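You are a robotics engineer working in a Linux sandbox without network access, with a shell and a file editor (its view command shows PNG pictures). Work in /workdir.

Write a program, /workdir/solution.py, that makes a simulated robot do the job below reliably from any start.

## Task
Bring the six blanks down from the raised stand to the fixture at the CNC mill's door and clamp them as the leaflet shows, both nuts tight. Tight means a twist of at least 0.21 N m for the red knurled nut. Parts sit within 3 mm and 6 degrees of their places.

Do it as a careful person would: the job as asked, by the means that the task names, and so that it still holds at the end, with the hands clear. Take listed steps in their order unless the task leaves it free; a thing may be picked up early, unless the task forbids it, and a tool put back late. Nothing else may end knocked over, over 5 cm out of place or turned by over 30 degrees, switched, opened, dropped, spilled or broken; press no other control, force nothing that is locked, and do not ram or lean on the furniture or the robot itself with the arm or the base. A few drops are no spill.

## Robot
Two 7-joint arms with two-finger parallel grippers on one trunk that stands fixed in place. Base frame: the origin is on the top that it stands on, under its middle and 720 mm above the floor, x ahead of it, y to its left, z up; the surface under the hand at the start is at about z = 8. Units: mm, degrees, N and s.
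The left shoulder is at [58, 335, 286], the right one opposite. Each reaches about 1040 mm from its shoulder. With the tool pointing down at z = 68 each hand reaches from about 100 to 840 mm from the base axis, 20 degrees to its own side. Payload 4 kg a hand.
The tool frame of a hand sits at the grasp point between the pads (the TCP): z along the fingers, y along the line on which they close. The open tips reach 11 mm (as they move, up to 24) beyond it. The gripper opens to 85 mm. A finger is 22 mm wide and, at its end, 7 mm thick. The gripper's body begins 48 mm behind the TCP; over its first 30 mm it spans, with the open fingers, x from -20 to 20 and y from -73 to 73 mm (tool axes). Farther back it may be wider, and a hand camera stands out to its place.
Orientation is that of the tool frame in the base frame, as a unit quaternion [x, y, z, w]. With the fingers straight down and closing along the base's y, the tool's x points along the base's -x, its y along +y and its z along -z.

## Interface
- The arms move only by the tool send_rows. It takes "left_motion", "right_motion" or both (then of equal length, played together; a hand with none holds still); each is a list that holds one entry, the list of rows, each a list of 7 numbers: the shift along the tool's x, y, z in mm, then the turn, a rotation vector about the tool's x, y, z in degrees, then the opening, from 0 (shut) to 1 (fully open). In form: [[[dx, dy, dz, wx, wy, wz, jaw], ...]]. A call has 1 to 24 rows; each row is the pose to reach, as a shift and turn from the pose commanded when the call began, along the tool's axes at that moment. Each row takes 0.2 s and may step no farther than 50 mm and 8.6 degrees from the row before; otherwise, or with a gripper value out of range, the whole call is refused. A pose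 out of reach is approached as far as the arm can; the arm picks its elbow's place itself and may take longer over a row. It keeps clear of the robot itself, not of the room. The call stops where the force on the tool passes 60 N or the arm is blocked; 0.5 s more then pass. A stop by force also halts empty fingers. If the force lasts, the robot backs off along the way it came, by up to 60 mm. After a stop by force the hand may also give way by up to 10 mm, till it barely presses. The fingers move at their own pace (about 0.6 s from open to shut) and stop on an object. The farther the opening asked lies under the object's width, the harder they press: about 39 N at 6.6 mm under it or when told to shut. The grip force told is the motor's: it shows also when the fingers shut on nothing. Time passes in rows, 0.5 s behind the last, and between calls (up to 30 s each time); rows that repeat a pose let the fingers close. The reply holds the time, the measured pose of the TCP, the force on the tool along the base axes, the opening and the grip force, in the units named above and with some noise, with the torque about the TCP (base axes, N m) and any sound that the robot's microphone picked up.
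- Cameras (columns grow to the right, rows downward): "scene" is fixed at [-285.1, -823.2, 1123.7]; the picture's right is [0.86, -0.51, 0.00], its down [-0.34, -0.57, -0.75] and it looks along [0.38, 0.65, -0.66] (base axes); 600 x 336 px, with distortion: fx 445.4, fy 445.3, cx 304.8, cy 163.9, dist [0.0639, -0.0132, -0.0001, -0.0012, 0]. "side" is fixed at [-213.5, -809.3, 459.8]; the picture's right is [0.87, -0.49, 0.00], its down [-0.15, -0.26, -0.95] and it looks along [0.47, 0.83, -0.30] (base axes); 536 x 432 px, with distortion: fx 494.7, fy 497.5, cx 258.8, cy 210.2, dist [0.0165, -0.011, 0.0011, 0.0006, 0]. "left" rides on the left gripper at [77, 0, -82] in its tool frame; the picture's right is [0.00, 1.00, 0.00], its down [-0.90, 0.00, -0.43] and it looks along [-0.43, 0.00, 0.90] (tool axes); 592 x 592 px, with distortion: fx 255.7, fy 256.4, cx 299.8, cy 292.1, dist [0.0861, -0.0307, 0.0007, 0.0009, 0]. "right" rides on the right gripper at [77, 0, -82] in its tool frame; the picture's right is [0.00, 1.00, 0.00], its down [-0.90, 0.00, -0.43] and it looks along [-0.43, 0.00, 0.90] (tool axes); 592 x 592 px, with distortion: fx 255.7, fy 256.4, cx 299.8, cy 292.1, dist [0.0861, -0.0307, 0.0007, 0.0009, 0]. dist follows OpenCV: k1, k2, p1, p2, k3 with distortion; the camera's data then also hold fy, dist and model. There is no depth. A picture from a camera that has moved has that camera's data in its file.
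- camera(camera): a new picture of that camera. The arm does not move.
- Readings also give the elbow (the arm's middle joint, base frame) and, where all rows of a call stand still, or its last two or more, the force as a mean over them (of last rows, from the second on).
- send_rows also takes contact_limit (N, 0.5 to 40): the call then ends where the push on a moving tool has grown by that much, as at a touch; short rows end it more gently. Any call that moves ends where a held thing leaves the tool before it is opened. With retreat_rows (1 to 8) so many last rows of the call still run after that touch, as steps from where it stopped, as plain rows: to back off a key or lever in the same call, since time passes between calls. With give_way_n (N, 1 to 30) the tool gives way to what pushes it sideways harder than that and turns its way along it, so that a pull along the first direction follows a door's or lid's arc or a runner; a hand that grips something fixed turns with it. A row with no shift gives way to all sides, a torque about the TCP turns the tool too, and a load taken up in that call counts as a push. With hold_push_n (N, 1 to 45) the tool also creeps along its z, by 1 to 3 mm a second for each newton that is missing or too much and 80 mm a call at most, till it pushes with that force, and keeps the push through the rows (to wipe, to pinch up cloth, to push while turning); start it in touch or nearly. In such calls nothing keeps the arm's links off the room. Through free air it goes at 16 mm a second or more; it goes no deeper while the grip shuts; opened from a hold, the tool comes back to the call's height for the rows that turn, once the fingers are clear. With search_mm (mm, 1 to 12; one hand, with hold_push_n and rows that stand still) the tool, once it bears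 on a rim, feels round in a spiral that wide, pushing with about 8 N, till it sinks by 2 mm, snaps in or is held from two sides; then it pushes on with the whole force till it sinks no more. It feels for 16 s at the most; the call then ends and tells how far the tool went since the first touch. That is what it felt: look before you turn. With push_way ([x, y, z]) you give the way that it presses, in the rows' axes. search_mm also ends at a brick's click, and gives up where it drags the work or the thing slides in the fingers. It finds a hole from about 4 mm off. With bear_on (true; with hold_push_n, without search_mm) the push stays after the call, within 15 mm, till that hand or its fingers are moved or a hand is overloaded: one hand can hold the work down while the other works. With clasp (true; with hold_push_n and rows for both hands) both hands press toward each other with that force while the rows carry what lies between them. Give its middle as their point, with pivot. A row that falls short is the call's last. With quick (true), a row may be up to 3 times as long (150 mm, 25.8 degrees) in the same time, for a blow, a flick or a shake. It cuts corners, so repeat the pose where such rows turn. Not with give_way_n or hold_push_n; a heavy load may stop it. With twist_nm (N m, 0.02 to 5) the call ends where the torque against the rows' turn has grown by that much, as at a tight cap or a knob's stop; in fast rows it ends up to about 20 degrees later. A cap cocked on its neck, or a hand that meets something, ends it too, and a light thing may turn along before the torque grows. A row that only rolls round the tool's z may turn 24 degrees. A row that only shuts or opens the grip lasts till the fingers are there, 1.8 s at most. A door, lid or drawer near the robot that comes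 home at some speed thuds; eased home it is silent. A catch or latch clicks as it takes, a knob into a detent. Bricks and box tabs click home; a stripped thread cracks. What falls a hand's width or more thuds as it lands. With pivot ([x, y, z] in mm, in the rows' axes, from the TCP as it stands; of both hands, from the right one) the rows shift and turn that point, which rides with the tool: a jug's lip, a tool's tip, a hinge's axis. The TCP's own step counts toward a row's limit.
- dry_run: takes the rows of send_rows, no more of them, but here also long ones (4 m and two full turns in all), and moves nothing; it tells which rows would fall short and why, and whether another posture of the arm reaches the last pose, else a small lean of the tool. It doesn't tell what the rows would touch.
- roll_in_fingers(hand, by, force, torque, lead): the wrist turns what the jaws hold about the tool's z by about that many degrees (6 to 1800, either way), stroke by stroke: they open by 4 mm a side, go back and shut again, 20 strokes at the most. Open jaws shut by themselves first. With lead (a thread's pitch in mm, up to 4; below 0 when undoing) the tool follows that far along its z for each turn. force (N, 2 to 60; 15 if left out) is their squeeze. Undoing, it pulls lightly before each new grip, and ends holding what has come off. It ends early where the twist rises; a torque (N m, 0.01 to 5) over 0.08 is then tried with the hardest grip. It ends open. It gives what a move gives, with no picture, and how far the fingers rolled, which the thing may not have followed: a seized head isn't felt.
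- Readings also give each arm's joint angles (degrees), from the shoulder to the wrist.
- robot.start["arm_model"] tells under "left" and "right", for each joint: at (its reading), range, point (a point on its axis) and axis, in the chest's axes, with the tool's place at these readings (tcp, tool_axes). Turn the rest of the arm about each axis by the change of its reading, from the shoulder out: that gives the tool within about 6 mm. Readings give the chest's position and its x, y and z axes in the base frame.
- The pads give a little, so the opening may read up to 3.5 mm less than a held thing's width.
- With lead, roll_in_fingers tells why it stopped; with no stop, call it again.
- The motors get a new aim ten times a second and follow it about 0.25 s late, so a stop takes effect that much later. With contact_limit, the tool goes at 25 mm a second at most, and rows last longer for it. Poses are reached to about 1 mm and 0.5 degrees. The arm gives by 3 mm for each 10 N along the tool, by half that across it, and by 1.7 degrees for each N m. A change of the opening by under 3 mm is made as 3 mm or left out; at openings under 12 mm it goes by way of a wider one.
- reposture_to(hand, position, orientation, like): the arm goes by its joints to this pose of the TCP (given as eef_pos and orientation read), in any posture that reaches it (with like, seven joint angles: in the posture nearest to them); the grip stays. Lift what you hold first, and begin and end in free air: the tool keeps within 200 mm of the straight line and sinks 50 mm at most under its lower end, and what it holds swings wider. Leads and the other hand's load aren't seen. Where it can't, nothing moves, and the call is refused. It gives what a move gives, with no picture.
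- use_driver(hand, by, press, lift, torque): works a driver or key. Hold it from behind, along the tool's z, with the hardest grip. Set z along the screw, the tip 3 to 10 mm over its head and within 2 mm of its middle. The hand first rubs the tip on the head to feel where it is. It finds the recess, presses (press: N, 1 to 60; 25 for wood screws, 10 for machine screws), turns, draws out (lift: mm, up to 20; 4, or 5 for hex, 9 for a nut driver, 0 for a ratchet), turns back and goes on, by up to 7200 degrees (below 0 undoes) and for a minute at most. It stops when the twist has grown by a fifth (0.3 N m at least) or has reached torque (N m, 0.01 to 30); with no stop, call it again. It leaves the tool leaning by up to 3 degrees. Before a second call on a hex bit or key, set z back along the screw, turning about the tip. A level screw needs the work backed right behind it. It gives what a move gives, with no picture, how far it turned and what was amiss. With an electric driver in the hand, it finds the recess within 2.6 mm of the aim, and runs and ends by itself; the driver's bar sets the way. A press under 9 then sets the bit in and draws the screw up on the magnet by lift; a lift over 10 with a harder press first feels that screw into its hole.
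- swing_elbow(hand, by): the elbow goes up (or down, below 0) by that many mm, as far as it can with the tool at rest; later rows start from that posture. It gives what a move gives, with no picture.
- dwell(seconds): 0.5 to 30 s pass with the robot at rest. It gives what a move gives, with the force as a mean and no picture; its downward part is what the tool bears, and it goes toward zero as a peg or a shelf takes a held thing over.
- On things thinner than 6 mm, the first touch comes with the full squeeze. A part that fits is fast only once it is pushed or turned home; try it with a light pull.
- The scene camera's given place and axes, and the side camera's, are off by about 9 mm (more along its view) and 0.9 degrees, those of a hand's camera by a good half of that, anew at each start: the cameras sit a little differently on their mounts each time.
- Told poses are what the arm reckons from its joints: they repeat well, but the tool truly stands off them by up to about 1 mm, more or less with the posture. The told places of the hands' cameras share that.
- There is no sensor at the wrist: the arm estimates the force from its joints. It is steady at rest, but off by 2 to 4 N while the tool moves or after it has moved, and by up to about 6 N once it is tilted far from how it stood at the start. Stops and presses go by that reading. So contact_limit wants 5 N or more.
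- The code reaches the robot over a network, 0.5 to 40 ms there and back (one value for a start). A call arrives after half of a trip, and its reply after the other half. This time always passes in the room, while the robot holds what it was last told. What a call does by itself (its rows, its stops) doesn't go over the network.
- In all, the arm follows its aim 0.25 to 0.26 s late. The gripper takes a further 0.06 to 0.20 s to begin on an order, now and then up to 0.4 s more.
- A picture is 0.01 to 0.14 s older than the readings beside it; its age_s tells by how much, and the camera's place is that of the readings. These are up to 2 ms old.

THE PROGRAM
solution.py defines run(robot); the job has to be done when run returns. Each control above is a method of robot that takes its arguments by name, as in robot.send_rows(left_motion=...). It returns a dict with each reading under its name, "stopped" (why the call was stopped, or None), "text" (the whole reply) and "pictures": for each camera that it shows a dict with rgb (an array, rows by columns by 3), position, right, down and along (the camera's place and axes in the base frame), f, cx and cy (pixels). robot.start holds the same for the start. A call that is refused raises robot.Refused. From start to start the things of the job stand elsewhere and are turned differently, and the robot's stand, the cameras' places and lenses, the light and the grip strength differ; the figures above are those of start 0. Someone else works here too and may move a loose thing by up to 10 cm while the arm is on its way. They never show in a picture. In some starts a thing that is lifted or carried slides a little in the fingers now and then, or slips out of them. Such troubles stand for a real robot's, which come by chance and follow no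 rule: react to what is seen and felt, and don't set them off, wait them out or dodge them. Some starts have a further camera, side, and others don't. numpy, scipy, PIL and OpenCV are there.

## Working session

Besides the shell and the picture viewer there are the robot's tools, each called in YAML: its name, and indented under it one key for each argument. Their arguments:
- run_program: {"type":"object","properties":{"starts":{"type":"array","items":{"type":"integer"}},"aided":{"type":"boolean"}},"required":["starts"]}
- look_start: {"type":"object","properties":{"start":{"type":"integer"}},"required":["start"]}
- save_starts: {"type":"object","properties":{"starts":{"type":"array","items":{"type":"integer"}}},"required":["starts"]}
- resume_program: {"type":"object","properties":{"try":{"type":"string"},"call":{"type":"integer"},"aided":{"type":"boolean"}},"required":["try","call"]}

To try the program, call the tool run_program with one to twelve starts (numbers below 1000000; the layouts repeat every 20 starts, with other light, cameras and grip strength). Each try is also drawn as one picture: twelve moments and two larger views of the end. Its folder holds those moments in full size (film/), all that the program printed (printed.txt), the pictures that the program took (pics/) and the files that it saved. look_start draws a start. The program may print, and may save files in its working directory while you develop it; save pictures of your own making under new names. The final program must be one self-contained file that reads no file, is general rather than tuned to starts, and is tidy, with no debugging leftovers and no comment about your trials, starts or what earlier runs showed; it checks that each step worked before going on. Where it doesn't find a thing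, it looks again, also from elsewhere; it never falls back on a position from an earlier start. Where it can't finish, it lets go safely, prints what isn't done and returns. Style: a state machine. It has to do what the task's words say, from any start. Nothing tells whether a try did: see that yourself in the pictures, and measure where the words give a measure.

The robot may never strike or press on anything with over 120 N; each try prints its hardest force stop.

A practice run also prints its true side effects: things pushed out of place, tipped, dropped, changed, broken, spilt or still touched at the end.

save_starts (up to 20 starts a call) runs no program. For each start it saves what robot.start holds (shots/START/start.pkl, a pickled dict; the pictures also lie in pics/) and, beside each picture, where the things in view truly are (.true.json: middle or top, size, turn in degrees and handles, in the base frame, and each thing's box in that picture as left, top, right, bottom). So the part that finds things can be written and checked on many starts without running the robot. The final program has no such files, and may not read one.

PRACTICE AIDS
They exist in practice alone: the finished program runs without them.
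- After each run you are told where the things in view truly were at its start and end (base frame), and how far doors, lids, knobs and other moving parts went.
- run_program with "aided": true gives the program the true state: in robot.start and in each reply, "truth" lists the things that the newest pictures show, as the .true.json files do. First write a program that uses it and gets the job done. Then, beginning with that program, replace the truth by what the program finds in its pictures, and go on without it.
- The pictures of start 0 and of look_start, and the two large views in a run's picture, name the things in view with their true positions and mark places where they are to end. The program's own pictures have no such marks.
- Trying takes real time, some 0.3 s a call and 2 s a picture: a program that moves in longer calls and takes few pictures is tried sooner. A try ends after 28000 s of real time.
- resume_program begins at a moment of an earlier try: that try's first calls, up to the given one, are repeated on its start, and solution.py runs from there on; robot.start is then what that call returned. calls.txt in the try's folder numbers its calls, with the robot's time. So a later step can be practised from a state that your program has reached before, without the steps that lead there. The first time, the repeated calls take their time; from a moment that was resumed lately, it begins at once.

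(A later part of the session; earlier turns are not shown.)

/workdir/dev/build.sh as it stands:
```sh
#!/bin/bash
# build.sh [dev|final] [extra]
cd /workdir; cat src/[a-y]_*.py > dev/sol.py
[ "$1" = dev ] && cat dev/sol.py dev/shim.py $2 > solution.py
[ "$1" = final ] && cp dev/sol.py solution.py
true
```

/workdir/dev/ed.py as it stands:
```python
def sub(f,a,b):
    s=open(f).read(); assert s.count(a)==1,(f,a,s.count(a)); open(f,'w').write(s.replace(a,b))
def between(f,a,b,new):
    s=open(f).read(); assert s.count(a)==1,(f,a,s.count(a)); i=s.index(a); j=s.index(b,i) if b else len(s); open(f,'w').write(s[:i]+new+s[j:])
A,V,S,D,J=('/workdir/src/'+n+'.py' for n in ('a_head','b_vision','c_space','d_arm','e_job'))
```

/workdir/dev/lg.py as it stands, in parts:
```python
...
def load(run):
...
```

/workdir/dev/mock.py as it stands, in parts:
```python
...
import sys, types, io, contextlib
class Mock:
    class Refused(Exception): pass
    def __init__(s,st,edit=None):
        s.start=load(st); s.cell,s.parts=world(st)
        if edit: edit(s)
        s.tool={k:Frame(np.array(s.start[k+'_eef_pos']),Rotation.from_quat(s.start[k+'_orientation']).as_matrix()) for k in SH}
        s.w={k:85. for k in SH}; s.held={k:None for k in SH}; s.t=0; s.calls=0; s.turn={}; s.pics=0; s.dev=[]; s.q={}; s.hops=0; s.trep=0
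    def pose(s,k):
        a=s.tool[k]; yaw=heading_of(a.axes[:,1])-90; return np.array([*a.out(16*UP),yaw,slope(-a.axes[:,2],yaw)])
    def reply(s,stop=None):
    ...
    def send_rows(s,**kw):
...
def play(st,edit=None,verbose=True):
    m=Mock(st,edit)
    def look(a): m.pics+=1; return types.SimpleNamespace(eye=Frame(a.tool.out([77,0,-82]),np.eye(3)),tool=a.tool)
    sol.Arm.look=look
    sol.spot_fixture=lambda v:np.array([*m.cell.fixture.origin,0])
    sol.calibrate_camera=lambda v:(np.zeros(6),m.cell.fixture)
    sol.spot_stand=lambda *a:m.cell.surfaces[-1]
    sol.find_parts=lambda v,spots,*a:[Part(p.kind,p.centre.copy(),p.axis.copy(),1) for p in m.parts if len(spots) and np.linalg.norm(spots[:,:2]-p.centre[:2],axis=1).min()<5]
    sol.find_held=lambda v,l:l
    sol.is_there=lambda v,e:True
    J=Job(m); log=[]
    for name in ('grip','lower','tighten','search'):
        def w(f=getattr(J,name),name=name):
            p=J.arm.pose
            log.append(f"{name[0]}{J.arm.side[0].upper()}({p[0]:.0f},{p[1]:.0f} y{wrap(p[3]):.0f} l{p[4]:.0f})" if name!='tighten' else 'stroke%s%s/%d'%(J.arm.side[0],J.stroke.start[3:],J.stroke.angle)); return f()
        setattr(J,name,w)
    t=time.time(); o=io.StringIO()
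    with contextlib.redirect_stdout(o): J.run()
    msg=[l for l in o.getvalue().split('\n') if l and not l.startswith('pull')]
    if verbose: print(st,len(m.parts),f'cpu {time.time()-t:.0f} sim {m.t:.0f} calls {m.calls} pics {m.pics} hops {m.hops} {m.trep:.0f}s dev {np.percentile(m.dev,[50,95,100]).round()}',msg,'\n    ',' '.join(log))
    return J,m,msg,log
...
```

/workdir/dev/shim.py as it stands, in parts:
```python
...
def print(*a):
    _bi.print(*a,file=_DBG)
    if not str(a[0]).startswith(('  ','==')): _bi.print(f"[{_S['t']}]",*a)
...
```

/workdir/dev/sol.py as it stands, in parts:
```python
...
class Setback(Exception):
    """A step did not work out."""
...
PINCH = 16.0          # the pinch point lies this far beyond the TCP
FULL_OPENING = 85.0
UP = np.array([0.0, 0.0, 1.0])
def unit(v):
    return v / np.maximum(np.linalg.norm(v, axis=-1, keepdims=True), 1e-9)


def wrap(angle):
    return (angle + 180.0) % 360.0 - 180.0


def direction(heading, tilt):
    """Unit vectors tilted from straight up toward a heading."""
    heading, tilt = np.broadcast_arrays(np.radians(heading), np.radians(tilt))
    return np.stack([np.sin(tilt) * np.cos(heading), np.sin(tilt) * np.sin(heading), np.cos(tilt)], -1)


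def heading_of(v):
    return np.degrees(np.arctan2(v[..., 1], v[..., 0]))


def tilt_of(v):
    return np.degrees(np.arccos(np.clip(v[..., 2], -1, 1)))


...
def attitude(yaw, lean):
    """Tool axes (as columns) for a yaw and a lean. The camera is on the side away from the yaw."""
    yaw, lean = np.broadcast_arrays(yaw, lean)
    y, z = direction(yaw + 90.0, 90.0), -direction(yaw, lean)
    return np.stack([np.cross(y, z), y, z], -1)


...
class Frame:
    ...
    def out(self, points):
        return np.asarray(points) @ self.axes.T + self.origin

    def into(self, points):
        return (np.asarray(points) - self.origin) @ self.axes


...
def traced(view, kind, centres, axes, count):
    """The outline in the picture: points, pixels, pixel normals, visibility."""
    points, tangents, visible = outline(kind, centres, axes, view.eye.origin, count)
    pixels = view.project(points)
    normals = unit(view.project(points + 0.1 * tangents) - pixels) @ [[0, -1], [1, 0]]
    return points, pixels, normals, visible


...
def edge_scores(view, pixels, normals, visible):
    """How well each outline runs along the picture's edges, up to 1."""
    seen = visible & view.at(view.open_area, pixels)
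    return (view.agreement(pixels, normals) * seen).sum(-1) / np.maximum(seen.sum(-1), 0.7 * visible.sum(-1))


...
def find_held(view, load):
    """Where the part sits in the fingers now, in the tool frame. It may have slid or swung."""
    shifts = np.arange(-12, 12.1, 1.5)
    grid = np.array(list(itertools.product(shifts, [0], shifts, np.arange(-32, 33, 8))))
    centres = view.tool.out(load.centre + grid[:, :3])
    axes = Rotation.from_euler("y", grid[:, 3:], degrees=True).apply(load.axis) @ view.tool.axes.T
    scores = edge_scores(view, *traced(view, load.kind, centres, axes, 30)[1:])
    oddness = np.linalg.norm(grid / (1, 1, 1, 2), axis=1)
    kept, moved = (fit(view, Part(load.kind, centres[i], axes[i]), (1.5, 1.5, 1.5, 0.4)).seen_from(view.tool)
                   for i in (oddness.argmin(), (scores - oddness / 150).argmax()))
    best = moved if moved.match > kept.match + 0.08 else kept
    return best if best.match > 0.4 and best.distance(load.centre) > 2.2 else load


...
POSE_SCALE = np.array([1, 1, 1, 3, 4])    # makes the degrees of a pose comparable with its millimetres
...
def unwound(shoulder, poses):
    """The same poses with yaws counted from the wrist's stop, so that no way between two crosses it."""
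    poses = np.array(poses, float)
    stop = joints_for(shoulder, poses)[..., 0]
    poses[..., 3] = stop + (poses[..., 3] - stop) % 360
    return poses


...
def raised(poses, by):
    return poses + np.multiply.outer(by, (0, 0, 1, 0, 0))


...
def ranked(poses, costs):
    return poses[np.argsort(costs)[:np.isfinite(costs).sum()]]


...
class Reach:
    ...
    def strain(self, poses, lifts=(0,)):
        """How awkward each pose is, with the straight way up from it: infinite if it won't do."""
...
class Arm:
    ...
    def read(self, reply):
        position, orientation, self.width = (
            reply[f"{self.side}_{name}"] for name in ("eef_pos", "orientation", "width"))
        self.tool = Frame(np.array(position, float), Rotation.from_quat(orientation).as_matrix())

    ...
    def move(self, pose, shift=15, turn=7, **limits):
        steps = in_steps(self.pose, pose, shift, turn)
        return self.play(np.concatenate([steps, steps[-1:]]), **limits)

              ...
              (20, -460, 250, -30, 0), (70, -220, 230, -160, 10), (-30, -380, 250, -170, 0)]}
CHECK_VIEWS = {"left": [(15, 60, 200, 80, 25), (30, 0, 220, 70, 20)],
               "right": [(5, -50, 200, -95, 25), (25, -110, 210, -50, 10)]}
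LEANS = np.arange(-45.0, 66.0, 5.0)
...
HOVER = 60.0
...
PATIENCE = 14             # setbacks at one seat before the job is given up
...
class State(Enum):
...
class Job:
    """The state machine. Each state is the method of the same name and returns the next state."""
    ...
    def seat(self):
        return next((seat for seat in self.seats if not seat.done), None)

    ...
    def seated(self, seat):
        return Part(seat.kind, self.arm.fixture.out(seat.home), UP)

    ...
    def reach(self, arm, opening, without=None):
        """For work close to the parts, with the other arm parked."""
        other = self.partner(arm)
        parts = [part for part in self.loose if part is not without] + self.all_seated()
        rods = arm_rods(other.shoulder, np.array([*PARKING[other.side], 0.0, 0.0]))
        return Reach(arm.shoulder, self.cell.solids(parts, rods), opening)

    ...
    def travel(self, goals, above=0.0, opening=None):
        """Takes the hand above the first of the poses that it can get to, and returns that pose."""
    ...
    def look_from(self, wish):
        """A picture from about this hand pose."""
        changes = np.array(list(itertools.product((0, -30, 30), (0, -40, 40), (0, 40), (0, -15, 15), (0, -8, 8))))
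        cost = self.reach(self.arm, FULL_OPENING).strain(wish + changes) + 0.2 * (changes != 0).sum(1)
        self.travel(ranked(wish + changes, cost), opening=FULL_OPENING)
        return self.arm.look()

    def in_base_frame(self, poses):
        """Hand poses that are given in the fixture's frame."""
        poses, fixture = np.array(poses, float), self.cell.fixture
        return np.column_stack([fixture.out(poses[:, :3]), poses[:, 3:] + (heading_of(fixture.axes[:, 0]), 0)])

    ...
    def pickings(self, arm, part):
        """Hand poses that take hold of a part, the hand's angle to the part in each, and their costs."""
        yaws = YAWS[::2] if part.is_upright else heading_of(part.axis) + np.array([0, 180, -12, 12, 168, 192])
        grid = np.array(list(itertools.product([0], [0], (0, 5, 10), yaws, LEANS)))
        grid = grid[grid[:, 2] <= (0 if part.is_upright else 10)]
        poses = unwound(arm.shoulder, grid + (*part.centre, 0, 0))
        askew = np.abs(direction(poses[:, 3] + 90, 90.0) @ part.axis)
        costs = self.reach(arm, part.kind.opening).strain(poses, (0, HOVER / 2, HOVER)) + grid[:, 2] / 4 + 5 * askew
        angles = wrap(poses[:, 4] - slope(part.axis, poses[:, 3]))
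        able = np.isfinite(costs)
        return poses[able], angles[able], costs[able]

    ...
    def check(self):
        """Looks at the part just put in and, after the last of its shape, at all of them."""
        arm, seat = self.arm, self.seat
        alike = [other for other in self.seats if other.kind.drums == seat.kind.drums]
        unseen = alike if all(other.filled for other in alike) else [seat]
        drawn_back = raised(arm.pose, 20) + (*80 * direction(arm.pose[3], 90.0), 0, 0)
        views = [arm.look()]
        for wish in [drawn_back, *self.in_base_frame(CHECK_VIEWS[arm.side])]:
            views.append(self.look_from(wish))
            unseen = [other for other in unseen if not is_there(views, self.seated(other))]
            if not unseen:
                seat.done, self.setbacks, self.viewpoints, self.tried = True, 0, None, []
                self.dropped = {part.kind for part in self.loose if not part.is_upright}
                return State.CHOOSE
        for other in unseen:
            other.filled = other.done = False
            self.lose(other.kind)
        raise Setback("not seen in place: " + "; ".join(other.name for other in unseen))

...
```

View /workdir/v/c3.png

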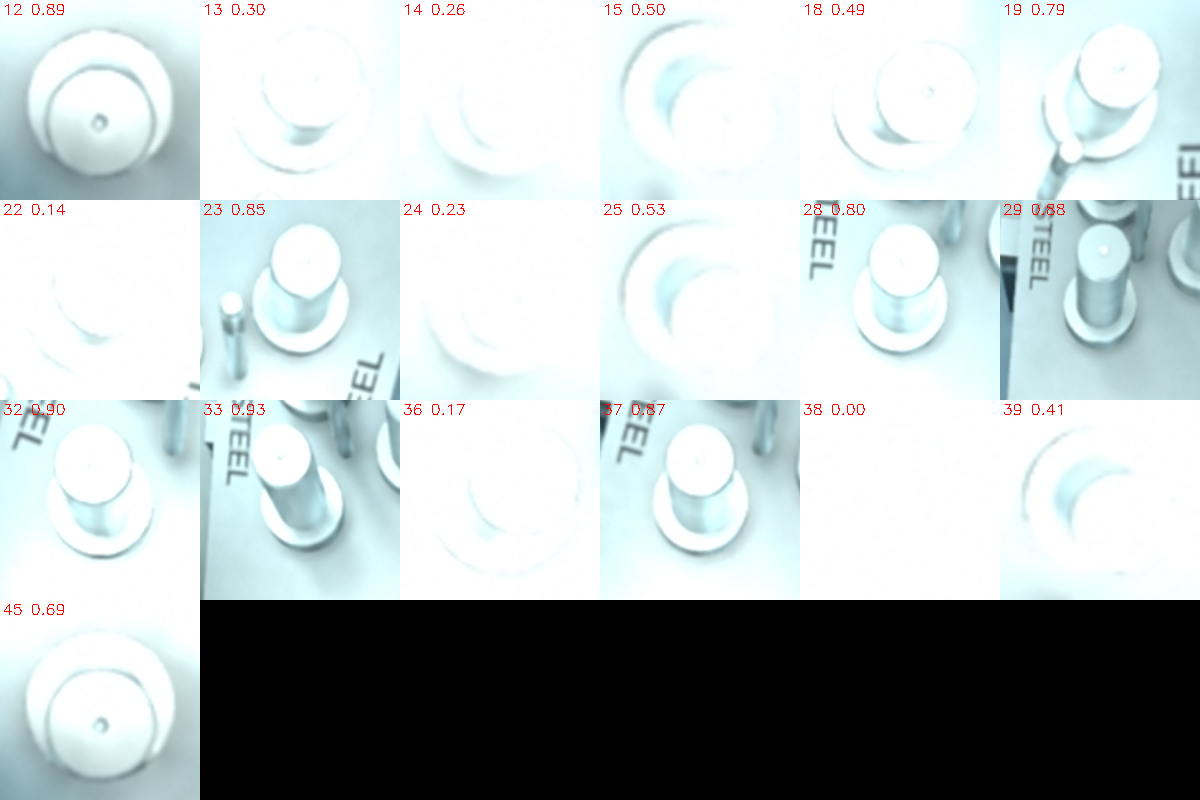

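```bash
cd /workdir/dev; cat > e19.py <<'EOF'
from ed import *
between(J,'CHECK_VIEWS = ','\nLEANS','')
sub(J,'    def in_base_frame(','''    def look_aslant(self, point, earlier):
        """A picture of a point from a new side, and aslant: from above, glare may hide bright steel."""
        arm, eye, tool = self.arm, earlier[0].eye, earlier[0].tool
        shifts = range(-180, 181, 45)
        poses = grid(shifts, shifts, (100, 140), range(-70, 71, 35), (0, 15, 30)) + (*point, arm.pose[3], 0)
        axes = attitude(poses[:, 3], poses[:, 4])
        sights = unit(point - poses[:, :3] - axes @ (tool.into(eye.origin) - PINCH * UP))
        _, down, along = (np.einsum("ni,nij->nj", sights, axes) @ tool.axes.T @ eye.axes).T
        framed = (along > 0.8) & (down < 0.1) & (np.abs(tilt_of(-sights) - 34) < 7)
        poses, sights = unwound(arm.shoulder, poses[framed]), sights[framed]
        costs = 2 * self.reach(arm, FULL_OPENING).strain(poses)
        costs += np.linalg.norm((poses - arm.pose) * POSE_SCALE, axis=1) / 300
        for view in earlier:
            costs += 4 * np.exp(-4 * np.linalg.norm(sights - unit(point - view.eye.origin), axis=1))
        self.travel(ranked(poses, costs), opening=FULL_OPENING)
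        return arm.look()

    def in_base_frame(''')
sub(A,'def direction(','''def grid(*ranges):
    return np.array(list(itertools.product(*ranges)), float)


def direction(''')
sub(J,'np.array(list(itertools.product((0, -30, 30), (0, -40, 40), (0, 40), (0, -15, 15), (0, -8, 8))))','grid((0, -30, 30), (0, -40, 40), (0, 40), (0, -15, 15), (0, -8, 8))')
between(J,'        grid = np.array(list(itertools.product([0], [0], (0, 5, 10)','        angles = wrap(poses','''        poses = grid([0], [0], [0] if part.is_upright else (0, 5, 10), yaws, LEANS) + (*part.centre, 0, 0)
        poses = unwound(arm.shoulder, poses)
        askew = np.abs(direction(poses[:, 3] + 90, 90.0) @ part.axis)
        costs = self.reach(arm, part.kind.opening).strain(poses, (0, HOVER / 2, HOVER))
        costs += (poses[:, 2] - part.centre[2]) / 4 + 5 * askew
''')
between(V,'    grid = np.array(list(itertools.product(shifts','    kept, moved','''    changes = grid(shifts, [0], shifts, np.arange(-32, 33, 8))
    centres = view.tool.out(load.centre + changes[:, :3])
    axes = Rotation.from_euler("y", changes[:, 3:], degrees=True).apply(load.axis) @ view.tool.axes.T
    scores = edge_scores(view, *traced(view, load.kind, centres, axes, 30)[1:])
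    oddness = np.linalg.norm(changes / (1, 1, 1, 2), axis=1)
''')
between(J,'        drawn_back = ','            unseen = [other for other in unseen if not is_there','''        views = [arm.look()]
        for _ in range(4 + len(unseen) // 2):
            views.append(self.look_aslant(np.mean([self.seated(other).middle for other in unseen], 0), views))
''')
sub('mock.py',"eye=Frame(a.tool.out([77,0,-82]),np.eye(3))","eye=Frame(a.tool.out([77,0,-82]),a.tool.axes@np.array([[0,1,0],[-.9,0,-.43],[-.43,0,.9]]).T)")
sub('mock.py',"sol.is_there=lambda v,e:True","sol.is_there=lambda v,e:len(v)>NV")
sub('mock.py',"class Mock:","NV=1\nclass Mock:")
EOF
python3 e19.py && bash build.sh && python3 - <<'EOF'
import mock
from mock import *
la=Job.look_aslant
def f(s,p,e):
    t=s.arm.robot.t; v=la(s,p,e); d=unit(v.eye.origin-p); print(f'{s.arm.side[0]}{len(e)}:{tilt_of(d):.0f}@{heading_of(d):.0f}/{s.arm.robot.t-t:.0f}s',end=' '); return v
Job.look_aslant=f
play(0); mock.NV=4; play(9)
EOF
```

```text
0 10 cpu 10 sim 728 calls 347 pics 50 hops 103 228s dev [ 8. 21. 60.] ['r1:31@-115/4s l1:30@67/4s l1:39@-73/5s l1:29@-85/3s l1:36@90/5s l1:34@-62/5s r1:28@-94/3s r1:32@38/5s r1:28@-69/5s r1:29@44/3s The fixture is loaded and both nuts are tight.'] 
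     gR(204,457 y-90 l25) lR(195,285 y-80 l25) gL(276,525 y120 l25) lL(249,316 y75 l25) gL(204,593 y110 l25) lL(195,347 y55 l25) gL(276,593 y160 l25) lL(195,153 y-130 l25) gL(276,457 y110 l25) lL(249,184 y55 l25) gL(204,525 y100 l25) lL(195,215 y35 l25) gR(152,88 y-60 l25) lR(213,316 y-60 l25) gR(287,87 y-80 l25) lR(213,184 y-60 l25) gR(299,-152 y-70 l20) lR(213,316 y-30 l20) stroker[265.   0.]/150 gR(65,89 y20 l20) lR(213,184 y20 l20) stroker[330.   0.]/150
9 10 cpu 10 sim 968 calls 474 pics 80 hops 167 404s dev [ 6. 20. 54.] ['l1:41@-70/5s l2:40@60/7s l3:40@115/2s l4:36@-4/6s l1:30@67/3s l2:38@134/3s l3:39@-67/11s l4:29@-0/2s l1:36@50/3s l2:40@114/2s l3:34@-47/5s l4:37@-96/3s l1:35@-50/3s l2:33@10/3s l3:40@78/3s l4:37@-102/7s l1:28@-88/3s l2:28@2/6s l3:38@86/4s l4:33@-147/10s l1:32@65/5s l2:28@-38/4s l3:37@-101/3s l4:39@124/18s l1:31@65/2s l2:38@133/3s l3:31@-13/7s l4:37@-66/3s r1:38@-100/3s r2:38@-39/3s r3:29@-0/3s r4:34@-137/7s r1:29@-70/5s r2:37@-121/2s r3:29@-22/5s r4:39@-40/3s r1:38@-100/6s r2:38@-39/3s r3:34@-138/2s r4:30@-8/5s The fixture is loaded and both nuts are tight.'] 
     gL(276,625 y130 l25) lL(195,385 y65 l25) gL(204,693 y130 l25) lL(249,416 y75 l25) gL(204,557 y140 l25) lL(195,447 y105 l25) gL(276,693 y170 l25) lL(195,253 y-85 l25) gL(204,625 y-60 l25) lL(249,284 y-70 l25) gL(276,557 y170 l25) lL(195,315 y-60 l25) gL(169,29 y40 l25) lL(213,416 y90 l25) gR(379,8 y-180 l25) lR(213,284 y-145 l25) gR(164,161 y-50 l25) lR(213,416 y-50 l25) stroker[295.  15.]/60 gR(24,83 y40 l20) lR(213,284 y0 l20) stroker[268.   0.]/150
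```

```bash
cd /workdir/dev; cat > x_drop.py <<'EOF'

_H={'seen':set(),'rng':None}
def _drop(job,how):
    a=job.arm; rng=_H['rng']; n=int(rng.integers(0,4)); sg=rng.choice([-1,1]); o=(a.load.kind.width+25)/85
    def row(t,j):
        R=Rotation.from_euler('y',t,degrees=True); s=16*UP-R.apply(16*UP); return [*s,0,t,0,j]
    rows=[row(sg*6*i,0) for i in range(1,n+1)]+[row(sg*6*n,o)]*3+[row(sg*6*i,0) for i in range(n,-1,-1)]
    r=a.robot.send_rows(**{a.side+'_motion':[[list(map(float,x)) for x in rows]]}); a.read(r)
    print('DROP',job.seat.name,how,n,a.pose[:3].round())
    raise Setback('test slip')
def _hook(job,state):
    if _H['rng'] is None:
        _H['rng']=rng=np.random.default_rng(int(abs(job.arms[0].robot.start['pictures']['left']['f'])*1000))
        _H['plan']={job.seats[i].name:rng.choice(['pick','pick','way','seat']) for i in (rng.integers(0,3),rng.integers(3,6),rng.integers(6,8),rng.integers(8,10))}
        tp=Arm.take_posture
        def tp2(a,j):
            tp(a,j)
            if a.load and _S['state']=='CARRY' and _H['plan'].get(job.seat.name)=='way': del _H['plan'][job.seat.name]; _drop(job,'way')
        Arm.take_posture=tp2
        def skip(s): s.seat.done=True; s.setbacks=0; s.viewpoints=None; s.tried=[]; s.arm.move(raised(s.arm.pose,40)); return State.CHOOSE
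        Job.run_down=skip
    if job.seat is None: return
    how=_H['plan'].get(job.seat.name)
    if (state,how) in (('CARRY','pick'),('LOWER','seat')): del _H['plan'][job.seat.name]; _drop(job,how)
    if state=='CHOOSE' and job.setbacks>=PATIENCE:
        print('GAVE UP',job.seat.name); job.seat.done=True; job.setbacks=0; job.viewpoints=[]; job.tried=[]
EOF
bash build.sh dev dev/x_drop.py
```

```text
(no output)
```

run_program:
  starts: [34,36,37,38,39,40,44,47]
  aided: true

```text
start 34: the program ran to its end; ended at 2520 s after 691 calls; force stops 0; side effects: none; picture: runs/013_start34/film.png
truly, at the start (base frame, mm): steel flange blank middle [204.0, 693.0, 111.0], turned -90.0 degrees; steel flange blank middle [204.0, 557.0, 111.0], turned -90.0 degrees; steel flange blank middle [276.0, 625.0, 111.0], turned -90.0 degrees; brass flange blank middle [204.0, 625.0, 111.0], turned -90.0 degrees; brass flange blank middle [276.0, 693.0, 111.0], turned -90.0 degrees; brass flange blank middle [276.0, 557.0, 111.0], turned -90.0 degrees; bell clamp middle [253.0, 166.0, 20.0], turned -11.0 degrees; bell clamp middle [319.0, 54.0, 20.0], turned 93.0 degrees; red knurled nut middle [171.0, 195.0, 10.0], turned 173.0 degrees; red knurled nut middle [340.0, 194.0, 10.0], turned 36.0 degrees; bench mill door middle [408.0, 648.0, 229.0], slid to 305.0 (shut 0.0, open 305.0)
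truly, at the end (base frame, mm): steel flange blank middle [195.0, 448.0, 78.0], turned 80.0 degrees; steel flange blank middle [249.0, 416.0, 78.0], turned -107.0 degrees; steel flange blank middle [195.0, 384.0, 78.0], turned -156.0 degrees; brass flange blank middle [195.0, 253.0, 78.0], turned -115.0 degrees; brass flange blank middle [285.0, 879.0, 18.0], turned 44.0 degrees; brass flange blank middle [249.0, 284.0, 78.0], turned -155.0 degrees; bell clamp middle [212.0, 416.0, 93.0], turned 64.0 degrees; bell clamp middle [213.0, 284.0, 93.0], turned -83.0 degrees; red knurled nut middle [213.0, 416.0, 130.0], turned 138.0 degrees; red knurled nut middle [213.0, 19.0, 10.0], turned 151.0 degrees; leaflet middle [532.0, -182.0, 133.0], turned -103.0 degrees
truly, parts that move: bench mill door slides from 0 (shut) to 305 (open) mm: 305 at the start, 305 to 305 on the way, 305 at the end
 LOWER: test slip
[129.1] APPROACH: the steel blank is not as it was last seen
[145.6] APPROACH: the steel blank is not as it was last seen
[206.1] APPROACH: the steel blank is not as it was last seen
[232.1] APPROACH: the steel blank is not as it was last seen
[247.4] APPROACH: the steel blank is not as it was last seen
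[290.0] LOWER: the left hand did not get to its aim
[291.7] RECOVER: the left hand did not get to its aim
[293.4] LOWER: the steel blank has turned in the fingers
[347.6] LOWER: the steel blank has turned in the fingers
[351.2] LOWER: the right hand did not get to its aim
[352.7] RECOVER: the right hand did not get to its aim
[377.4] APPROACH: the steel blank is not as it was last seen
[428.1] LOWER: the right hand did not get to its aim
[429.7] RECOVER: the right hand did not get to its aim
[447.6] GAVE UP steel blank 2
[509.3] DROP brass blank 1 pick 3 [276. 692. 182.]
[509.3] CARRY: test slip
[719.2] APPROACH: the brass blank is not as it was last seen
[967.4] CHOOSE: no brass blank is in sight and in reach
[1051.6] APPROACH: the brass blank is not as it was last seen
[1325.3] APPROACH: the brass blank is not as it was last seen
[1388.8] CHOOSE: no brass blank is in sight and in reach
[1462.1] APPROACH: the brass blank is not as it was last seen
[1556.6] APPROACH: the brass blank is not as it was last seen
[1829.1] CHOOSE: no brass blank is in sight and in reach
[1829.1] GAVE UP brass blank 3
[1953.9] DROP bell clamp over the brass blanks pick 2 [319.  52.  96.]
[1953.9] CARRY: test slip
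[2083.9] DROP knurled nut over the brass blanks way 0 [330. 243. 207.]
[2083.9] CARRY: test slip
[2165.5] APPROACH: the knurled nut is not as it was last seen
[2195.6] APPROACH: the knurled nut is not as it was last seen
[2230.3] LOWER: the knurled nut has turned in the fingers
[2240.4] START_THREAD: the nut has not caught the thread
[2255.6] START_THREAD: the nut has not caught the thread
[2307.2] LOWER: the knurled nut has turned in the fingers
[2319.4] START_THREAD: the nut has not caught the thread
[2336.7] START_THREAD: the nut has not caught the thread
[2390.7] START_THREAD: the nut has not caught the thread
[2401.8] START_THREAD: the nut has not caught the thread
[2431.3] START_THREAD: the nut has not caught the thread
[2453.0] APPROACH: the knurled nut is not as it was last seen
[2483.0] APPROACH: the knurled nut is not as it was last seen
[2492.0] GAVE UP knurled nut over the brass blanks
[2520.2] The fixture is loaded and both nuts are tight.

start 36: the program ran to its end; ended at 3244 s after 550 calls; force stops 0; side effects: none; picture: runs/013_start36/film.png
truly, at the start (base frame, mm): steel flange blank middle [204.0, 693.0, 111.0], turned -90.0 degrees; steel flange blank middle [204.0, 557.0, 111.0], turned -90.0 degrees; steel flange blank middle [276.0, 625.0, 111.0], turned -90.0 degrees; brass flange blank middle [204.0, 625.0, 111.0], turned -90.0 degrees; brass flange blank middle [276.0, 693.0, 111.0], turned -90.0 degrees; brass flange blank middle [276.0, 557.0, 111.0], turned -90.0 degrees; bell clamp middle [242.0, 162.0, 20.0], turned -55.0 degrees; bell clamp middle [317.0, 83.0, 20.0], turned -135.0 degrees; red knurled nut middle [167.0, 166.0, 10.0], turned -153.0 degrees; red knurled nut middle [232.0, -25.0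, 10.0], turned 71.0 degrees; bench mill door middle [408.0, 648.0, 229.0], slid to 305.0 (shut 0.0, open 305.0); leaflet middle [509.0, -185.0, 133.0], turned -103.0 degrees
truly, at the end (base frame, mm): steel flange blank middle [249.0, 416.0, 78.0], turned -83.0 degrees; steel flange blank middle [260.0, 472.0, 85.0], turned 114.0 degrees; steel flange blank middle [195.0, 385.0, 78.0], turned -155.0 degrees; brass flange blank middle [195.0, 253.0, 78.0], turned -115.0 degrees; brass flange blank middle [304.0, 644.0, 118.0], turned -174.0 degrees; brass flange blank middle [249.0, 284.0, 78.0], turned -155.0 degrees; bell clamp middle [212.0, 416.0, 93.0], turned -54.0 degrees; bell clamp middle [214.0, 284.0, 93.0], turned -91.0 degrees; red knurled nut middle [213.0, 284.0, 130.0], turned -40.0 degrees; red knurled nut middle [213.0, 416.0, 130.0], turned 15.0 degrees; leaflet middle [509.0, -185.0, 133.0], turned -103.0 degrees
truly, parts that move: bench mill door slides from 0 (shut) to 305 (open) mm: 305 at the start, 305 to 305 on the way, 305 at the end
[110.6] DROP steel blank 2 seat 0 [249. 417. 181.]
[110.6] LOWER: test slip
[132.1] APPROACH: the steel blank is not as it was last seen
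[623.3] CHOOSE: no steel blank is in sight and in reach
[783.8] APPROACH: the steel blank is not as it was last seen
[1102.3] CHOOSE: no steel blank is in sight and in reach
[1426.9] APPROACH: no clear way for the left hand
[1426.9] APPROACH: no clear way for the left hand
[1426.9] APPROACH: no clear way for the left hand
[1426.9] APPROACH: no clear way for the left hand
[1426.9] APPROACH: no clear way for the left hand
[1426.9] GAVE UP steel blank 3
[1465.9] DROP brass blank 1 pick 3 [274. 695. 182.]
[1465.9] CARRY: test slip
[1649.8] APPROACH: the brass blank is not as it was last seen
[1994.0] CHOOSE: no brass blank is in sight and in reach
[2427.7] CHOOSE: no brass blank is in sight and in reach
[2832.3] APPROACH: the brass blank is not as it was last seen
[2869.4] CHOOSE: no brass blank is in sight and in reach
[2869.4] GAVE UP brass blank 3
[2977.3] DROP bell clamp over the brass blanks pick 2 [316.  82.  94.]
[2977.3] CARRY: test slip
[3096.5] GRIP: the fingers did not shut on the knurled nut
[3127.9] DROP knurled nut over the brass blanks way 0 [117. 175. 205.]
[3127.9] CARRY: test slip
[3168.8] START_THREAD: the nut has not caught the thread
[3243.6] The fixture is loaded and both nuts are tight.

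start 37: the program ran to its end; ended at 6146 s after 816 calls; force stops 1, the hardest at 60 N; side effects: mill nut on the floor; picture: runs/013_start37/film.png
truly, at the start (base frame, mm): steel flange blank middle [204.0, 693.0, 111.0], turned -90.0 degrees; steel flange blank middle [204.0, 557.0, 111.0], turned -90.0 degrees; steel flange blank middle [276.0, 625.0, 111.0], turned -90.0 degrees; brass flange blank middle [204.0, 625.0, 111.0], turned -90.0 degrees; brass flange blank middle [276.0, 693.0, 111.0], turned -90.0 degrees; brass flange blank middle [276.0, 557.0, 111.0], turned -90.0 degrees; bell clamp middle [287.0, 167.0, 20.0], turned 126.0 degrees; bell clamp middle [255.0, 39.0, 20.0], turned -137.0 degrees; red knurled nut middle [3.0, 124.0, 10.0], turned 98.0 degrees; red knurled nut middle [221.0, 194.0, 10.0], turned -111.0 degrees; bench mill door middle [409.0, 648.0, 229.0], slid to 305.0 (shut 0.0, open 305.0); leaflet middle [498.0, -169.0, 133.0], turned -97.0 degrees
truly, at the end (base frame, mm): steel flange blank middle [154.0, 95.0, 22.0], turned 60.0 degrees; steel flange blank middle [258.0, 421.0, 81.0], turned -52.0 degrees; steel flange blank middle [195.0, 384.0, 78.0], turned -155.0 degrees; brass flange blank middle [195.0, 252.0, 78.0], turned -115.0 degrees; brass flange blank middle [300.0, 691.0, 23.0], turned -93.0 degrees; brass flange blank middle [249.0, 284.0, 78.0], turned -155.0 degrees; bell clamp middle [213.0, 284.0, 93.0], turned 127.0 degrees; bell clamp middle [213.0, 416.0, 92.0], turned -127.0 degrees; red knurled nut middle [213.0, 416.0, 130.0], turned -1.0 degrees; red knurled nut middle [-999.0, 120.0, -710.0], turned -108.0 degrees; leaflet middle [498.0, -169.0, 133.0],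 turned -97.0 degrees
truly, parts that move: bench mill door slides from 0 (shut) to 305 (open) mm: 305 at the start, 305 to 305 on the way, 305 at the end
[104.5] DROP steel blank 2 seat 0 [249. 416. 181.]
[104.5] LOWER: test slip
[148.7] LOWER: the left hand did not get to its aim
[151.1] LOWER: the steel blank has turned in the fingers
[208.7] LOWER: the left hand did not get to its aim
[210.2] RECOVER: the left hand did not get to its aim
[212.2] LOWER: the steel blank has turned in the fingers
[212.2] CARRY: no clear way for the left hand
[212.2] CARRY: no clear way for the left hand
[212.2] CARRY: no clear way for the left hand
[502.4] APPROACH: the steel blank is not as it was last seen
[687.4] APPROACH: the steel blank is not as it was last seen
[725.7] APPROACH: the steel blank is not as it was last seen
[746.6] APPROACH: the steel blank is not as it was last seen
[771.1] APPROACH: the steel blank is not as it was last seen
[778.6] GAVE UP steel blank 2
[806.4] APPROACH: the steel blank is not as it was last seen
[842.0] APPROACH: the steel blank is not as it was last seen
[862.3] APPROACH: the steel blank is not as it was last seen
[885.6] APPROACH: the steel blank is not as it was last seen
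[920.4] APPROACH: the steel blank is not as it was last seen
[962.5] APPROACH: the steel blank is not as it was last seen
[970.0] CHOOSE: no steel blank is in sight and in reach
[1044.3] APPROACH: the steel blank is not as it was last seen
[1115.3] APPROACH: the steel blank is not as it was last seen
[1455.9] CHOOSE: no steel blank is in sight and in reach
[1455.9] GAVE UP steel blank 3
[1517.0] DROP brass blank 1 pick 3 [274. 694. 182.]
[1517.0] CARRY: test slip
[2833.9] CHOOSE: no brass blank is in sight and in reach
[3231.3] CHOOSE: no brass blank is in sight and in reach
[3637.6] CHOOSE: no brass blank is in sight and in reach
[4077.9] CHOOSE: no brass blank is in sight and in reach
[4077.9] GAVE UP brass blank 3
[4199.8] DROP bell clamp over the brass blanks pick 2 [286. 167.  95.]
[4199.8] CARRY: test slip
[4221.5] APPROACH: the bell clamp is not as it was last seen
[4353.3] DROP knurled nut over the brass blanks way 0 [173. 163. 234.]
[4353.3] CARRY: test slip
[4763.6] CHOOSE: no knurled nut is in sight and in reach
[5210.2] CHOOSE: no knurled nut is in sight and in reach
[5656.6] CHOOSE: no knurled nut is in sight and in reach
[6098.7] CHOOSE: no knurled nut is in sight and in reach
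[6098.7] GAVE UP knurled nut over the brass blanks
[6146.5] The fixture is loaded and both nuts are tight.

start 38: the program ran to its end; ended at 2737 s after 593 calls; force stops 0; side effects: none; picture: runs/013_start38/film.png
truly, at the start (base frame, mm): steel flange blank middle [204.0, 693.0, 111.0], turned -90.0 degrees; steel flange blank middle [204.0, 557.0, 111.0], turned -90.0 degrees; steel flange blank middle [276.0, 625.0, 111.0], turned -90.0 degrees; brass flange blank middle [204.0, 625.0, 111.0], turned -90.0 degrees; brass flange blank middle [276.0, 693.0, 111.0], turned -90.0 degrees; brass flange blank middle [276.0, 557.0, 111.0], turned -90.0 degrees; bell clamp middle [308.0, 186.0, 20.0], turned -56.0 degrees; bell clamp middle [343.0, 87.0, 20.0], turned 147.0 degrees; red knurled nut middle [161.0, 176.0, 10.0], turned -49.0 degrees; red knurled nut middle [259.0, 12.0, 10.0], turned -113.0 degrees; bench mill door middle [408.0, 648.0, 229.0], slid to 305.0 (shut 0.0, open 305.0); leaflet middle [465.0, -182.0, 133.0], turned -100.0 degrees
truly, at the end (base frame, mm): steel flange blank middle [194.0, 447.0, 78.0], turned -125.0 degrees; steel flange blank middle [249.0, 416.0, 78.0], turned -136.0 degrees; steel flange blank middle [194.0, 385.0, 78.0], turned -155.0 degrees; brass flange blank middle [194.0, 253.0, 78.0], turned -114.0 degrees; brass flange blank middle [379.0, 512.0, 18.0], turned 166.0 degrees; brass flange blank middle [249.0, 284.0, 78.0], turned -155.0 degrees; bell clamp middle [213.0, 417.0, 93.0], turned 53.0 degrees; bell clamp middle [213.0, 284.0, 93.0], turned -121.0 degrees; red knurled nut middle [215.0, 16.0, 10.0], turned 56.0 degrees; red knurled nut middle [213.0, 416.0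, 130.0], turned -170.0 degrees; leaflet middle [465.0, -182.0, 133.0], turned -100.0 degrees
truly, parts that move: bench mill door slides from 0 (shut) to 305 (open) mm: 305 at the start, 305 to 305 on the way, 305 at the end
[112.0] DROP steel blank 2 seat 0 [248. 417. 181.]
[112.0] LOWER: test slip
[212.0] DROP brass blank 1 pick 3 [275. 692. 182.]
[212.0] CARRY: test slip
[845.7] APPROACH: the brass blank is not as it was last seen
[877.2] CHOOSE: no brass blank is in sight and in reach
[1306.2] CHOOSE: no brass blank is in sight and in reach
[1734.6] CHOOSE: no brass blank is in sight and in reach
[2168.9] CHOOSE: no brass blank is in sight and in reach
[2168.9] GAVE UP brass blank 3
[2232.1] APPROACH: the bell clamp is not as it was last seen
[2264.4] APPROACH: the bell clamp is not as it was last seen
[2366.1] DROP bell clamp over the brass blanks pick 2 [343.  86.  94.]
[2366.1] CARRY: test slip
[2463.2] DROP knurled nut over the brass blanks way 0 [162. 175. 205.]
[2463.2] CARRY: test slip
[2476.6] GRIP: the fingers did not shut on the knurled nut
[2492.0] APPROACH: the knurled nut is not as it was last seen
[2496.8] APPROACH: the knurled nut is not as it was last seen
[2512.4] APPROACH: the knurled nut is not as it was last seen
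[2555.8] START_THREAD: the knurled nut slipped
[2557.1] RECOVER: the right hand did not get to its aim
[2598.4] START_THREAD: the nut has not caught the thread
[2609.7] START_THREAD: the nut has not caught the thread
[2658.7] START_THREAD: the nut has not caught the thread
[2669.7] START_THREAD: the nut has not caught the thread
[2687.3] START_THREAD: the nut has not caught the thread
[2724.4] APPROACH: the knurled nut is not as it was last seen
[2730.8] APPROACH: the knurled nut is not as it was last seen
[2733.1] GAVE UP knurled nut over the brass blanks
[2736.8] The fixture is loaded and both nuts are tight.

start 39: the program ran to its end; ended at 2053 s after 467 calls; force stops 0; side effects: none; picture: runs/013_start39/film.png
truly, at the start (base frame, mm): steel flange blank middle [204.0, 643.0, 111.0], turned -90.0 degrees; steel flange blank middle [204.0, 507.0, 111.0], turned -90.0 degrees; steel flange blank middle [276.0, 575.0, 111.0], turned -90.0 degrees; brass flange blank middle [204.0, 575.0, 111.0], turned -90.0 degrees; brass flange blank middle [276.0, 643.0, 111.0], turned -90.0 degrees; brass flange blank middle [276.0, 507.0, 111.0], turned -90.0 degrees; bell clamp middle [297.0, 80.0, 20.0], turned 62.0 degrees; bell clamp middle [235.0, -69.0, 20.0], turned -143.0 degrees; red knurled nut middle [33.0, 147.0, 10.0], turned -24.0 degrees; red knurled nut middle [211.0, 62.0, 10.0], turned 65.0 degrees; bench mill door middle [409.0, 598.0, 229.0], slid to 305.0 (shut 0.0, open 305.0)
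truly, at the end (base frame, mm): steel flange blank middle [195.0, 397.0, 78.0], turned -149.0 degrees; steel flange blank middle [249.0, 366.0, 78.0], turned -104.0 degrees; steel flange blank middle [195.0, 334.0, 78.0], turned -155.0 degrees; brass flange blank middle [249.0, 234.0, 78.0], turned -165.0 degrees; brass flange blank middle [327.0, 556.0, 18.0], turned -143.0 degrees; brass flange blank middle [195.0, 202.0, 78.0], turned -124.0 degrees; bell clamp middle [213.0, 235.0, 93.0], turned 149.0 degrees; bell clamp middle [212.0, 366.0, 93.0], turned -157.0 degrees; red knurled nut middle [213.0, 234.0, 130.0], turned -117.0 degrees; red knurled nut middle [213.0, 366.0, 130.0], turned -4.0 degrees; leaflet middle [463.0, -226.0, 133.0], turned -103.0 degrees
truly, parts that move: bench mill door slides from 0 (shut) to 305 (open) mm: 305 at the start, 305 to 305 on the way, 305 at the end
[111.4] DROP steel blank 2 seat 0 [250. 366. 181.]
[111.4] LOWER: test slip
[223.5] DROP brass blank 1 pick 3 [277. 643. 182.]
[223.5] CARRY: test slip
[857.7] CHOOSE: no brass blank is in sight and in reach
[945.0] APPROACH: the brass blank is not as it was last seen
[1291.8] CHOOSE: no brass blank is in sight and in reach
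[1719.5] CHOOSE: no brass blank is in sight and in reach
[1844.5] APPROACH: the brass blank is not as it was last seen
[1850.1] GAVE UP brass blank 3
[1918.8] DROP bell clamp over the brass blanks pick 2 [295.  80.  95.]
[1918.8] CARRY: test slip
[2015.9] DROP knurled nut over the brass blanks way 0 [212. 163. 205.]
[2015.9] CARRY: test slip
[2052.8] The fixture is loaded and both nuts are tight.

start 40: the program ran to its end; ended at 4453 s after 598 calls; force stops 0; side effects: mill nut on the floor; picture: runs/013_start40/film.png
truly, at the start (base frame, mm): steel flange blank middle [204.0, 593.0, 111.0], turned -90.0 degrees; steel flange blank middle [204.0, 457.0, 111.0], turned -90.0 degrees; steel flange blank middle [276.0, 525.0, 111.0], turned -90.0 degrees; brass flange blank middle [204.0, 525.0, 111.0], turned -90.0 degrees; brass flange blank middle [276.0, 593.0, 111.0], turned -90.0 degrees; brass flange blank middle [276.0, 457.0, 111.0], turned -90.0 degrees; bell clamp middle [152.0, 88.0, 20.0], turned 106.0 degrees; bell clamp middle [287.0, 87.0, 20.0], turned 70.0 degrees; red knurled nut middle [65.0, 89.0, 10.0], turned 26.0 degrees; red knurled nut middle [299.0, -152.0, 10.0], turned 24.0 degrees; bench mill door middle [408.0, 548.0, 229.0], slid to 305.0 (shut 0.0, open 305.0)
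truly, at the end (base frame, mm): steel flange blank middle [195.0, 347.0, 78.0], turned -91.0 degrees; steel flange blank middle [194.0, 285.0, 78.0], turned -74.0 degrees; steel flange blank middle [249.0, 316.0, 78.0], turned 86.0 degrees; brass flange blank middle [195.0, 153.0, 78.0], turned -10.0 degrees; brass flange blank middle [198.0, 707.0, 18.0], turned -173.0 degrees; brass flange blank middle [249.0, 184.0, 78.0], turned -45.0 degrees; bell clamp middle [213.0, 185.0, 93.0], turned 101.0 degrees; bell clamp middle [213.0, 317.0, 93.0], turned 90.0 degrees; red knurled nut middle [-730.0, -1277.0, -705.0], turned 77.0 degrees; red knurled nut middle [213.0, 316.0, 130.0], turned -24.0 degrees; leaflet middle [474.0, -285.0, 133.0], turned -102.0 degrees
truly, parts that move: bench mill door slides from 0 (shut) to 305 (open) mm: 305 at the start, 305 to 305 on the way, 305 at the end
[115.5] DROP steel blank 2 seat 0 [249. 316. 181.]
[115.5] LOWER: test slip
[221.6] DROP brass blank 1 pick 3 [276. 593. 182.]
[221.6] CARRY: test slip
[299.1] APPROACH: the brass blank is not as it was last seen
[1065.7] APPROACH: the brass blank is not as it was last seen
[1318.2] APPROACH: the brass blank is not as it was last seen
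[1589.4] CHOOSE: no brass blank is in sight and in reach
[1744.6] APPROACH: the brass blank is not as it was last seen
[2042.9] CHOOSE: no brass blank is in sight and in reach
[2162.5] APPROACH: the brass blank is not as it was last seen
[2501.7] CHOOSE: no brass blank is in sight and in reach
[2501.7] GAVE UP brass blank 3
[2598.2] DROP bell clamp over the brass blanks pick 2 [153.  88.  95.]
[2598.2] CARRY: test slip
[2731.3] DROP knurled nut over the brass blanks way 0 [143. 184. 182.]
[2731.3] CARRY: test slip
[3099.9] CHOOSE: no knurled nut is in sight and in reach
[3514.5] CHOOSE: no knurled nut is in sight and in reach
[3959.3] CHOOSE: no knurled nut is in sight and in reach
[4406.9] CHOOSE: no knurled nut is in sight and in reach
[4406.9] GAVE UP knurled nut over the brass blanks
[4453.3] The fixture is loaded and both nuts are tight.

start 44: the program ran to its end; ended at 1233 s after 571 calls; force stops 0; side effects: none; picture: runs/013_start44/film.png
truly, at the start (base frame, mm): steel flange blank middle [204.0, 593.0, 111.0], turned -90.0 degrees; steel flange blank middle [204.0, 457.0, 111.0], turned -90.0 degrees; steel flange blank middle [276.0, 525.0, 111.0], turned -90.0 degrees; brass flange blank middle [204.0, 525.0, 111.0], turned -90.0 degrees; brass flange blank middle [276.0, 593.0, 111.0], turned -90.0 degrees; brass flange blank middle [276.0, 457.0, 111.0], turned -90.0 degrees; bell clamp middle [220.0, 62.0, 20.0], turned 114.0 degrees; bell clamp middle [165.0, -106.0, 20.0], turned 70.0 degrees; red knurled nut middle [156.0, 39.0, 10.0], turned 18.0 degrees; red knurled nut middle [167.0, -20.0, 10.0], turned -109.0 degrees; bench mill door middle [408.0, 548.0, 229.0], slid to 305.0 (shut 0.0, open 305.0)
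truly, at the end (base frame, mm): steel flange blank middle [195.0, 348.0, 78.0], turned 148.0 degrees; steel flange blank middle [194.0, 285.0, 78.0], turned -81.0 degrees; steel flange blank middle [258.0, 316.0, 81.0], turned -86.0 degrees; brass flange blank middle [194.0, 215.0, 78.0], turned -155.0 degrees; brass flange blank middle [249.0, 184.0, 78.0], turned -165.0 degrees; brass flange blank middle [195.0, 153.0, 78.0], turned -40.0 degrees; bell clamp middle [213.0, 185.0, 93.0], turned 124.0 degrees; bell clamp middle [213.0, 316.0, 93.0], turned 75.0 degrees; red knurled nut middle [213.0, 316.0, 130.0], turned -76.0 degrees; red knurled nut middle [213.0, -80.0, 10.0], turned -55.0 degrees; leaflet middle [458.0, -269.0, 133.0], turned -100.0 degrees
truly, parts that move: bench mill door slides from 0 (shut) to 305 (open) mm: 305 at the start, 305 to 305 on the way, 305 at the end
ECOVER: the right hand did not get to its aim
[274.8] LOWER: the right hand did not get to its aim
[276.4] RECOVER: the right hand did not get to its aim
[278.7] LOWER: the steel blank has turned in the fingers
[283.0] LOWER: the right hand did not get to its aim
[284.5] RECOVER: the right hand did not get to its aim
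[290.0] LOWER: the right hand did not get to its aim
[291.6] RECOVER: the right hand did not get to its aim
[340.7] LOWER: the right hand did not get to its aim
[342.2] RECOVER: the right hand did not get to its aim
[364.5] GAVE UP steel blank 2
[414.8] RELEASE: the right hand did not get to its aim
[448.6] ! CARRY [ 276.   455.1  181.  -109.9   19.4] ['right hand out of reach, approached as far as the arm can: row 2 (row 2: joint 4 at its end (1 is at the shoulder); short by 3.0 mm and 6.0 degrees)']
[448.6] DROP brass blank 1 pick 3 [276. 455. 181.]
[448.6] CARRY: test slip
[449.6] ! RECOVER [ 274.9  453.9  192.2 -109.9   19.8] ['right hand out of reach, approached as far as the arm can: row 2 (row 2: joint 4 at its end (1 is at the shoulder); short by 12.0 mm and 0.0 degrees)']
[449.6] RECOVER: the right hand did not get to its aim
[450.6] ! RECOVER [ 275.   452.9  203.4 -109.9   20.1] ['right hand out of reach, approached as far as the arm can: row 2 (row 2: joint 4 at its end (1 is at the shoulder); short by 12.0 mm and 0.0 degrees)']
[450.6] RECOVER: the right hand did not get to its aim
[675.6] DROP bell clamp over the brass blanks pick 2 [219.  61.  95.]
[675.6] CARRY: test slip
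[798.2] DROP knurled nut over the brass blanks way 0 [214. 114. 182.]
[798.2] CARRY: test slip
[836.8] START_THREAD: the nut has not caught the thread
[850.3] START_THREAD: the nut has not caught the thread
[870.8] APPROACH: the knurled nut is not as it was last seen
[904.5] APPROACH: the knurled nut is not as it was last seen
[1012.9] START_THREAD: the nut has not caught the thread
[1033.5] APPROACH: the knurled nut is not as it was last seen
[1067.3] APPROACH: the knurled nut is not as it was last seen
[1087.5] APPROACH: the knurled nut is not as it was last seen
[1128.8] LOWER: the knurled nut has turned in the fingers
[1139.3] START_THREAD: the nut has not caught the thread
[1149.4] START_THREAD: the nut has not caught the thread
[1187.2] APPROACH: the knurled nut is not as it was last seen
[1209.2] APPROACH: the knurled nut is not as it was last seen
[1218.5] GAVE UP knurled nut over the brass blanks
[1232.6] The fixture is loaded and both nuts are tight.

start 47: the program ran to its end; ended at 3041 s after 552 calls; force stops 0; side effects: none; picture: runs/013_start47/film.png
truly, at the start (base frame, mm): steel flange blank middle [204.0, 643.0, 111.0], turned -90.0 degrees; steel flange blank middle [204.0, 507.0, 111.0], turned -90.0 degrees; steel flange blank middle [276.0, 575.0, 111.0], turned -90.0 degrees; brass flange blank middle [204.0, 575.0, 111.0], turned -90.0 degrees; brass flange blank middle [276.0, 643.0, 111.0], turned -90.0 degrees; brass flange blank middle [276.0, 507.0, 111.0], turned -90.0 degrees; bell clamp middle [364.0, 94.0, 20.0], turned -86.0 degrees; bell clamp middle [266.0, 11.0, 20.0], turned 17.0 degrees; red knurled nut middle [205.0, 143.0, 10.0], turned 46.0 degrees; red knurled nut middle [92.0, 92.0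, 10.0], turned -177.0 degrees; bench mill door middle [408.0, 598.0, 229.0], slid to 305.0 (shut 0.0, open 305.0); leaflet middle [474.0, -235.0, 133.0], turned -101.0 degrees
truly, at the end (base frame, mm): steel flange blank middle [195.0, 397.0, 78.0], turned -145.0 degrees; steel flange blank middle [248.0, 366.0, 78.0], turned -128.0 degrees; steel flange blank middle [195.0, 335.0, 78.0], turned -155.0 degrees; brass flange blank middle [280.0, 587.0, 114.0], turned 78.0 degrees; brass flange blank middle [195.0, 203.0, 78.0], turned 21.0 degrees; bell clamp middle [213.0, 234.0, 93.0], turned 42.0 degrees; bell clamp middle [213.0, 367.0, 93.0], turned 28.0 degrees; red knurled nut middle [205.0, 143.0, 10.0], turned 46.0 degrees; red knurled nut middle [213.0, 366.0, 130.0], turned 84.0 degrees; leaflet middle [474.0, -235.0, 133.0], turned -101.0 degrees
truly, parts that move: bench mill door slides from 0 (shut) to 305 (open) mm: 305 at the start, 305 to 305 on the way, 305 at the end
[113.4] DROP steel blank 2 seat 0 [249. 367. 181.]
[113.4] LOWER: test slip
[218.0] DROP brass blank 1 pick 3 [276. 644. 182.]
[218.0] CARRY: test slip
[234.8] APPROACH: the brass blank is not as it was last seen
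[250.8] APPROACH: the brass blank is not as it was last seen
[339.9] APPROACH: the brass blank is not as it was last seen
[428.0] APPROACH: the brass blank is not as it was last seen
[873.5] APPROACH: the brass blank is not as it was last seen
[1187.7] APPROACH: the brass blank is not as it was last seen
[1424.7] APPROACH: the brass blank is not as it was last seen
[1508.5] APPROACH: the brass blank is not as it was last seen
[1528.3] APPROACH: the brass blank is not as it was last seen
[1547.0] APPROACH: the brass blank is not as it was last seen
[1576.1] GRIP: the brass blank slipped
[1742.5] APPROACH: the brass blank is not as it was last seen
[1999.4] APPROACH: the brass blank is not as it was last seen
[2032.7] CHOOSE: no brass blank is in sight and in reach
[2467.5] CHOOSE: no brass blank is in sight and in reach
[2467.5] GAVE UP brass blank 3
[2575.4] DROP bell clamp over the brass blanks pick 2 [362.  94.  95.]
[2575.4] CARRY: test slip
[2714.4] APPROACH: no clear way for the left hand
[2714.4] APPROACH: no clear way for the left hand
[2714.4] APPROACH: no clear way for the left hand
[2714.4] APPROACH: no clear way for the left hand
[2714.4] APPROACH: no clear way for the left hand
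[2714.4] APPROACH: no clear way for the left hand
[2714.4] APPROACH: no clear way for the left hand
[2714.4] APPROACH: no clear way for the left hand
[2714.4] APPROACH: no clear way for the left hand
[2756.0] APPROACH: the knurled nut is not as it was last seen
[3038.6] APPROACH: no clear way for the left hand
[3038.6] APPROACH: no clear way for the left hand
[3038.6] APPROACH: no clear way for the left hand
[3038.6] APPROACH: no clear way for the left hand
[3038.6] GAVE UP knurled nut over the brass blanks
[3038.6] The fixture is loaded and both nuts are tight.
```

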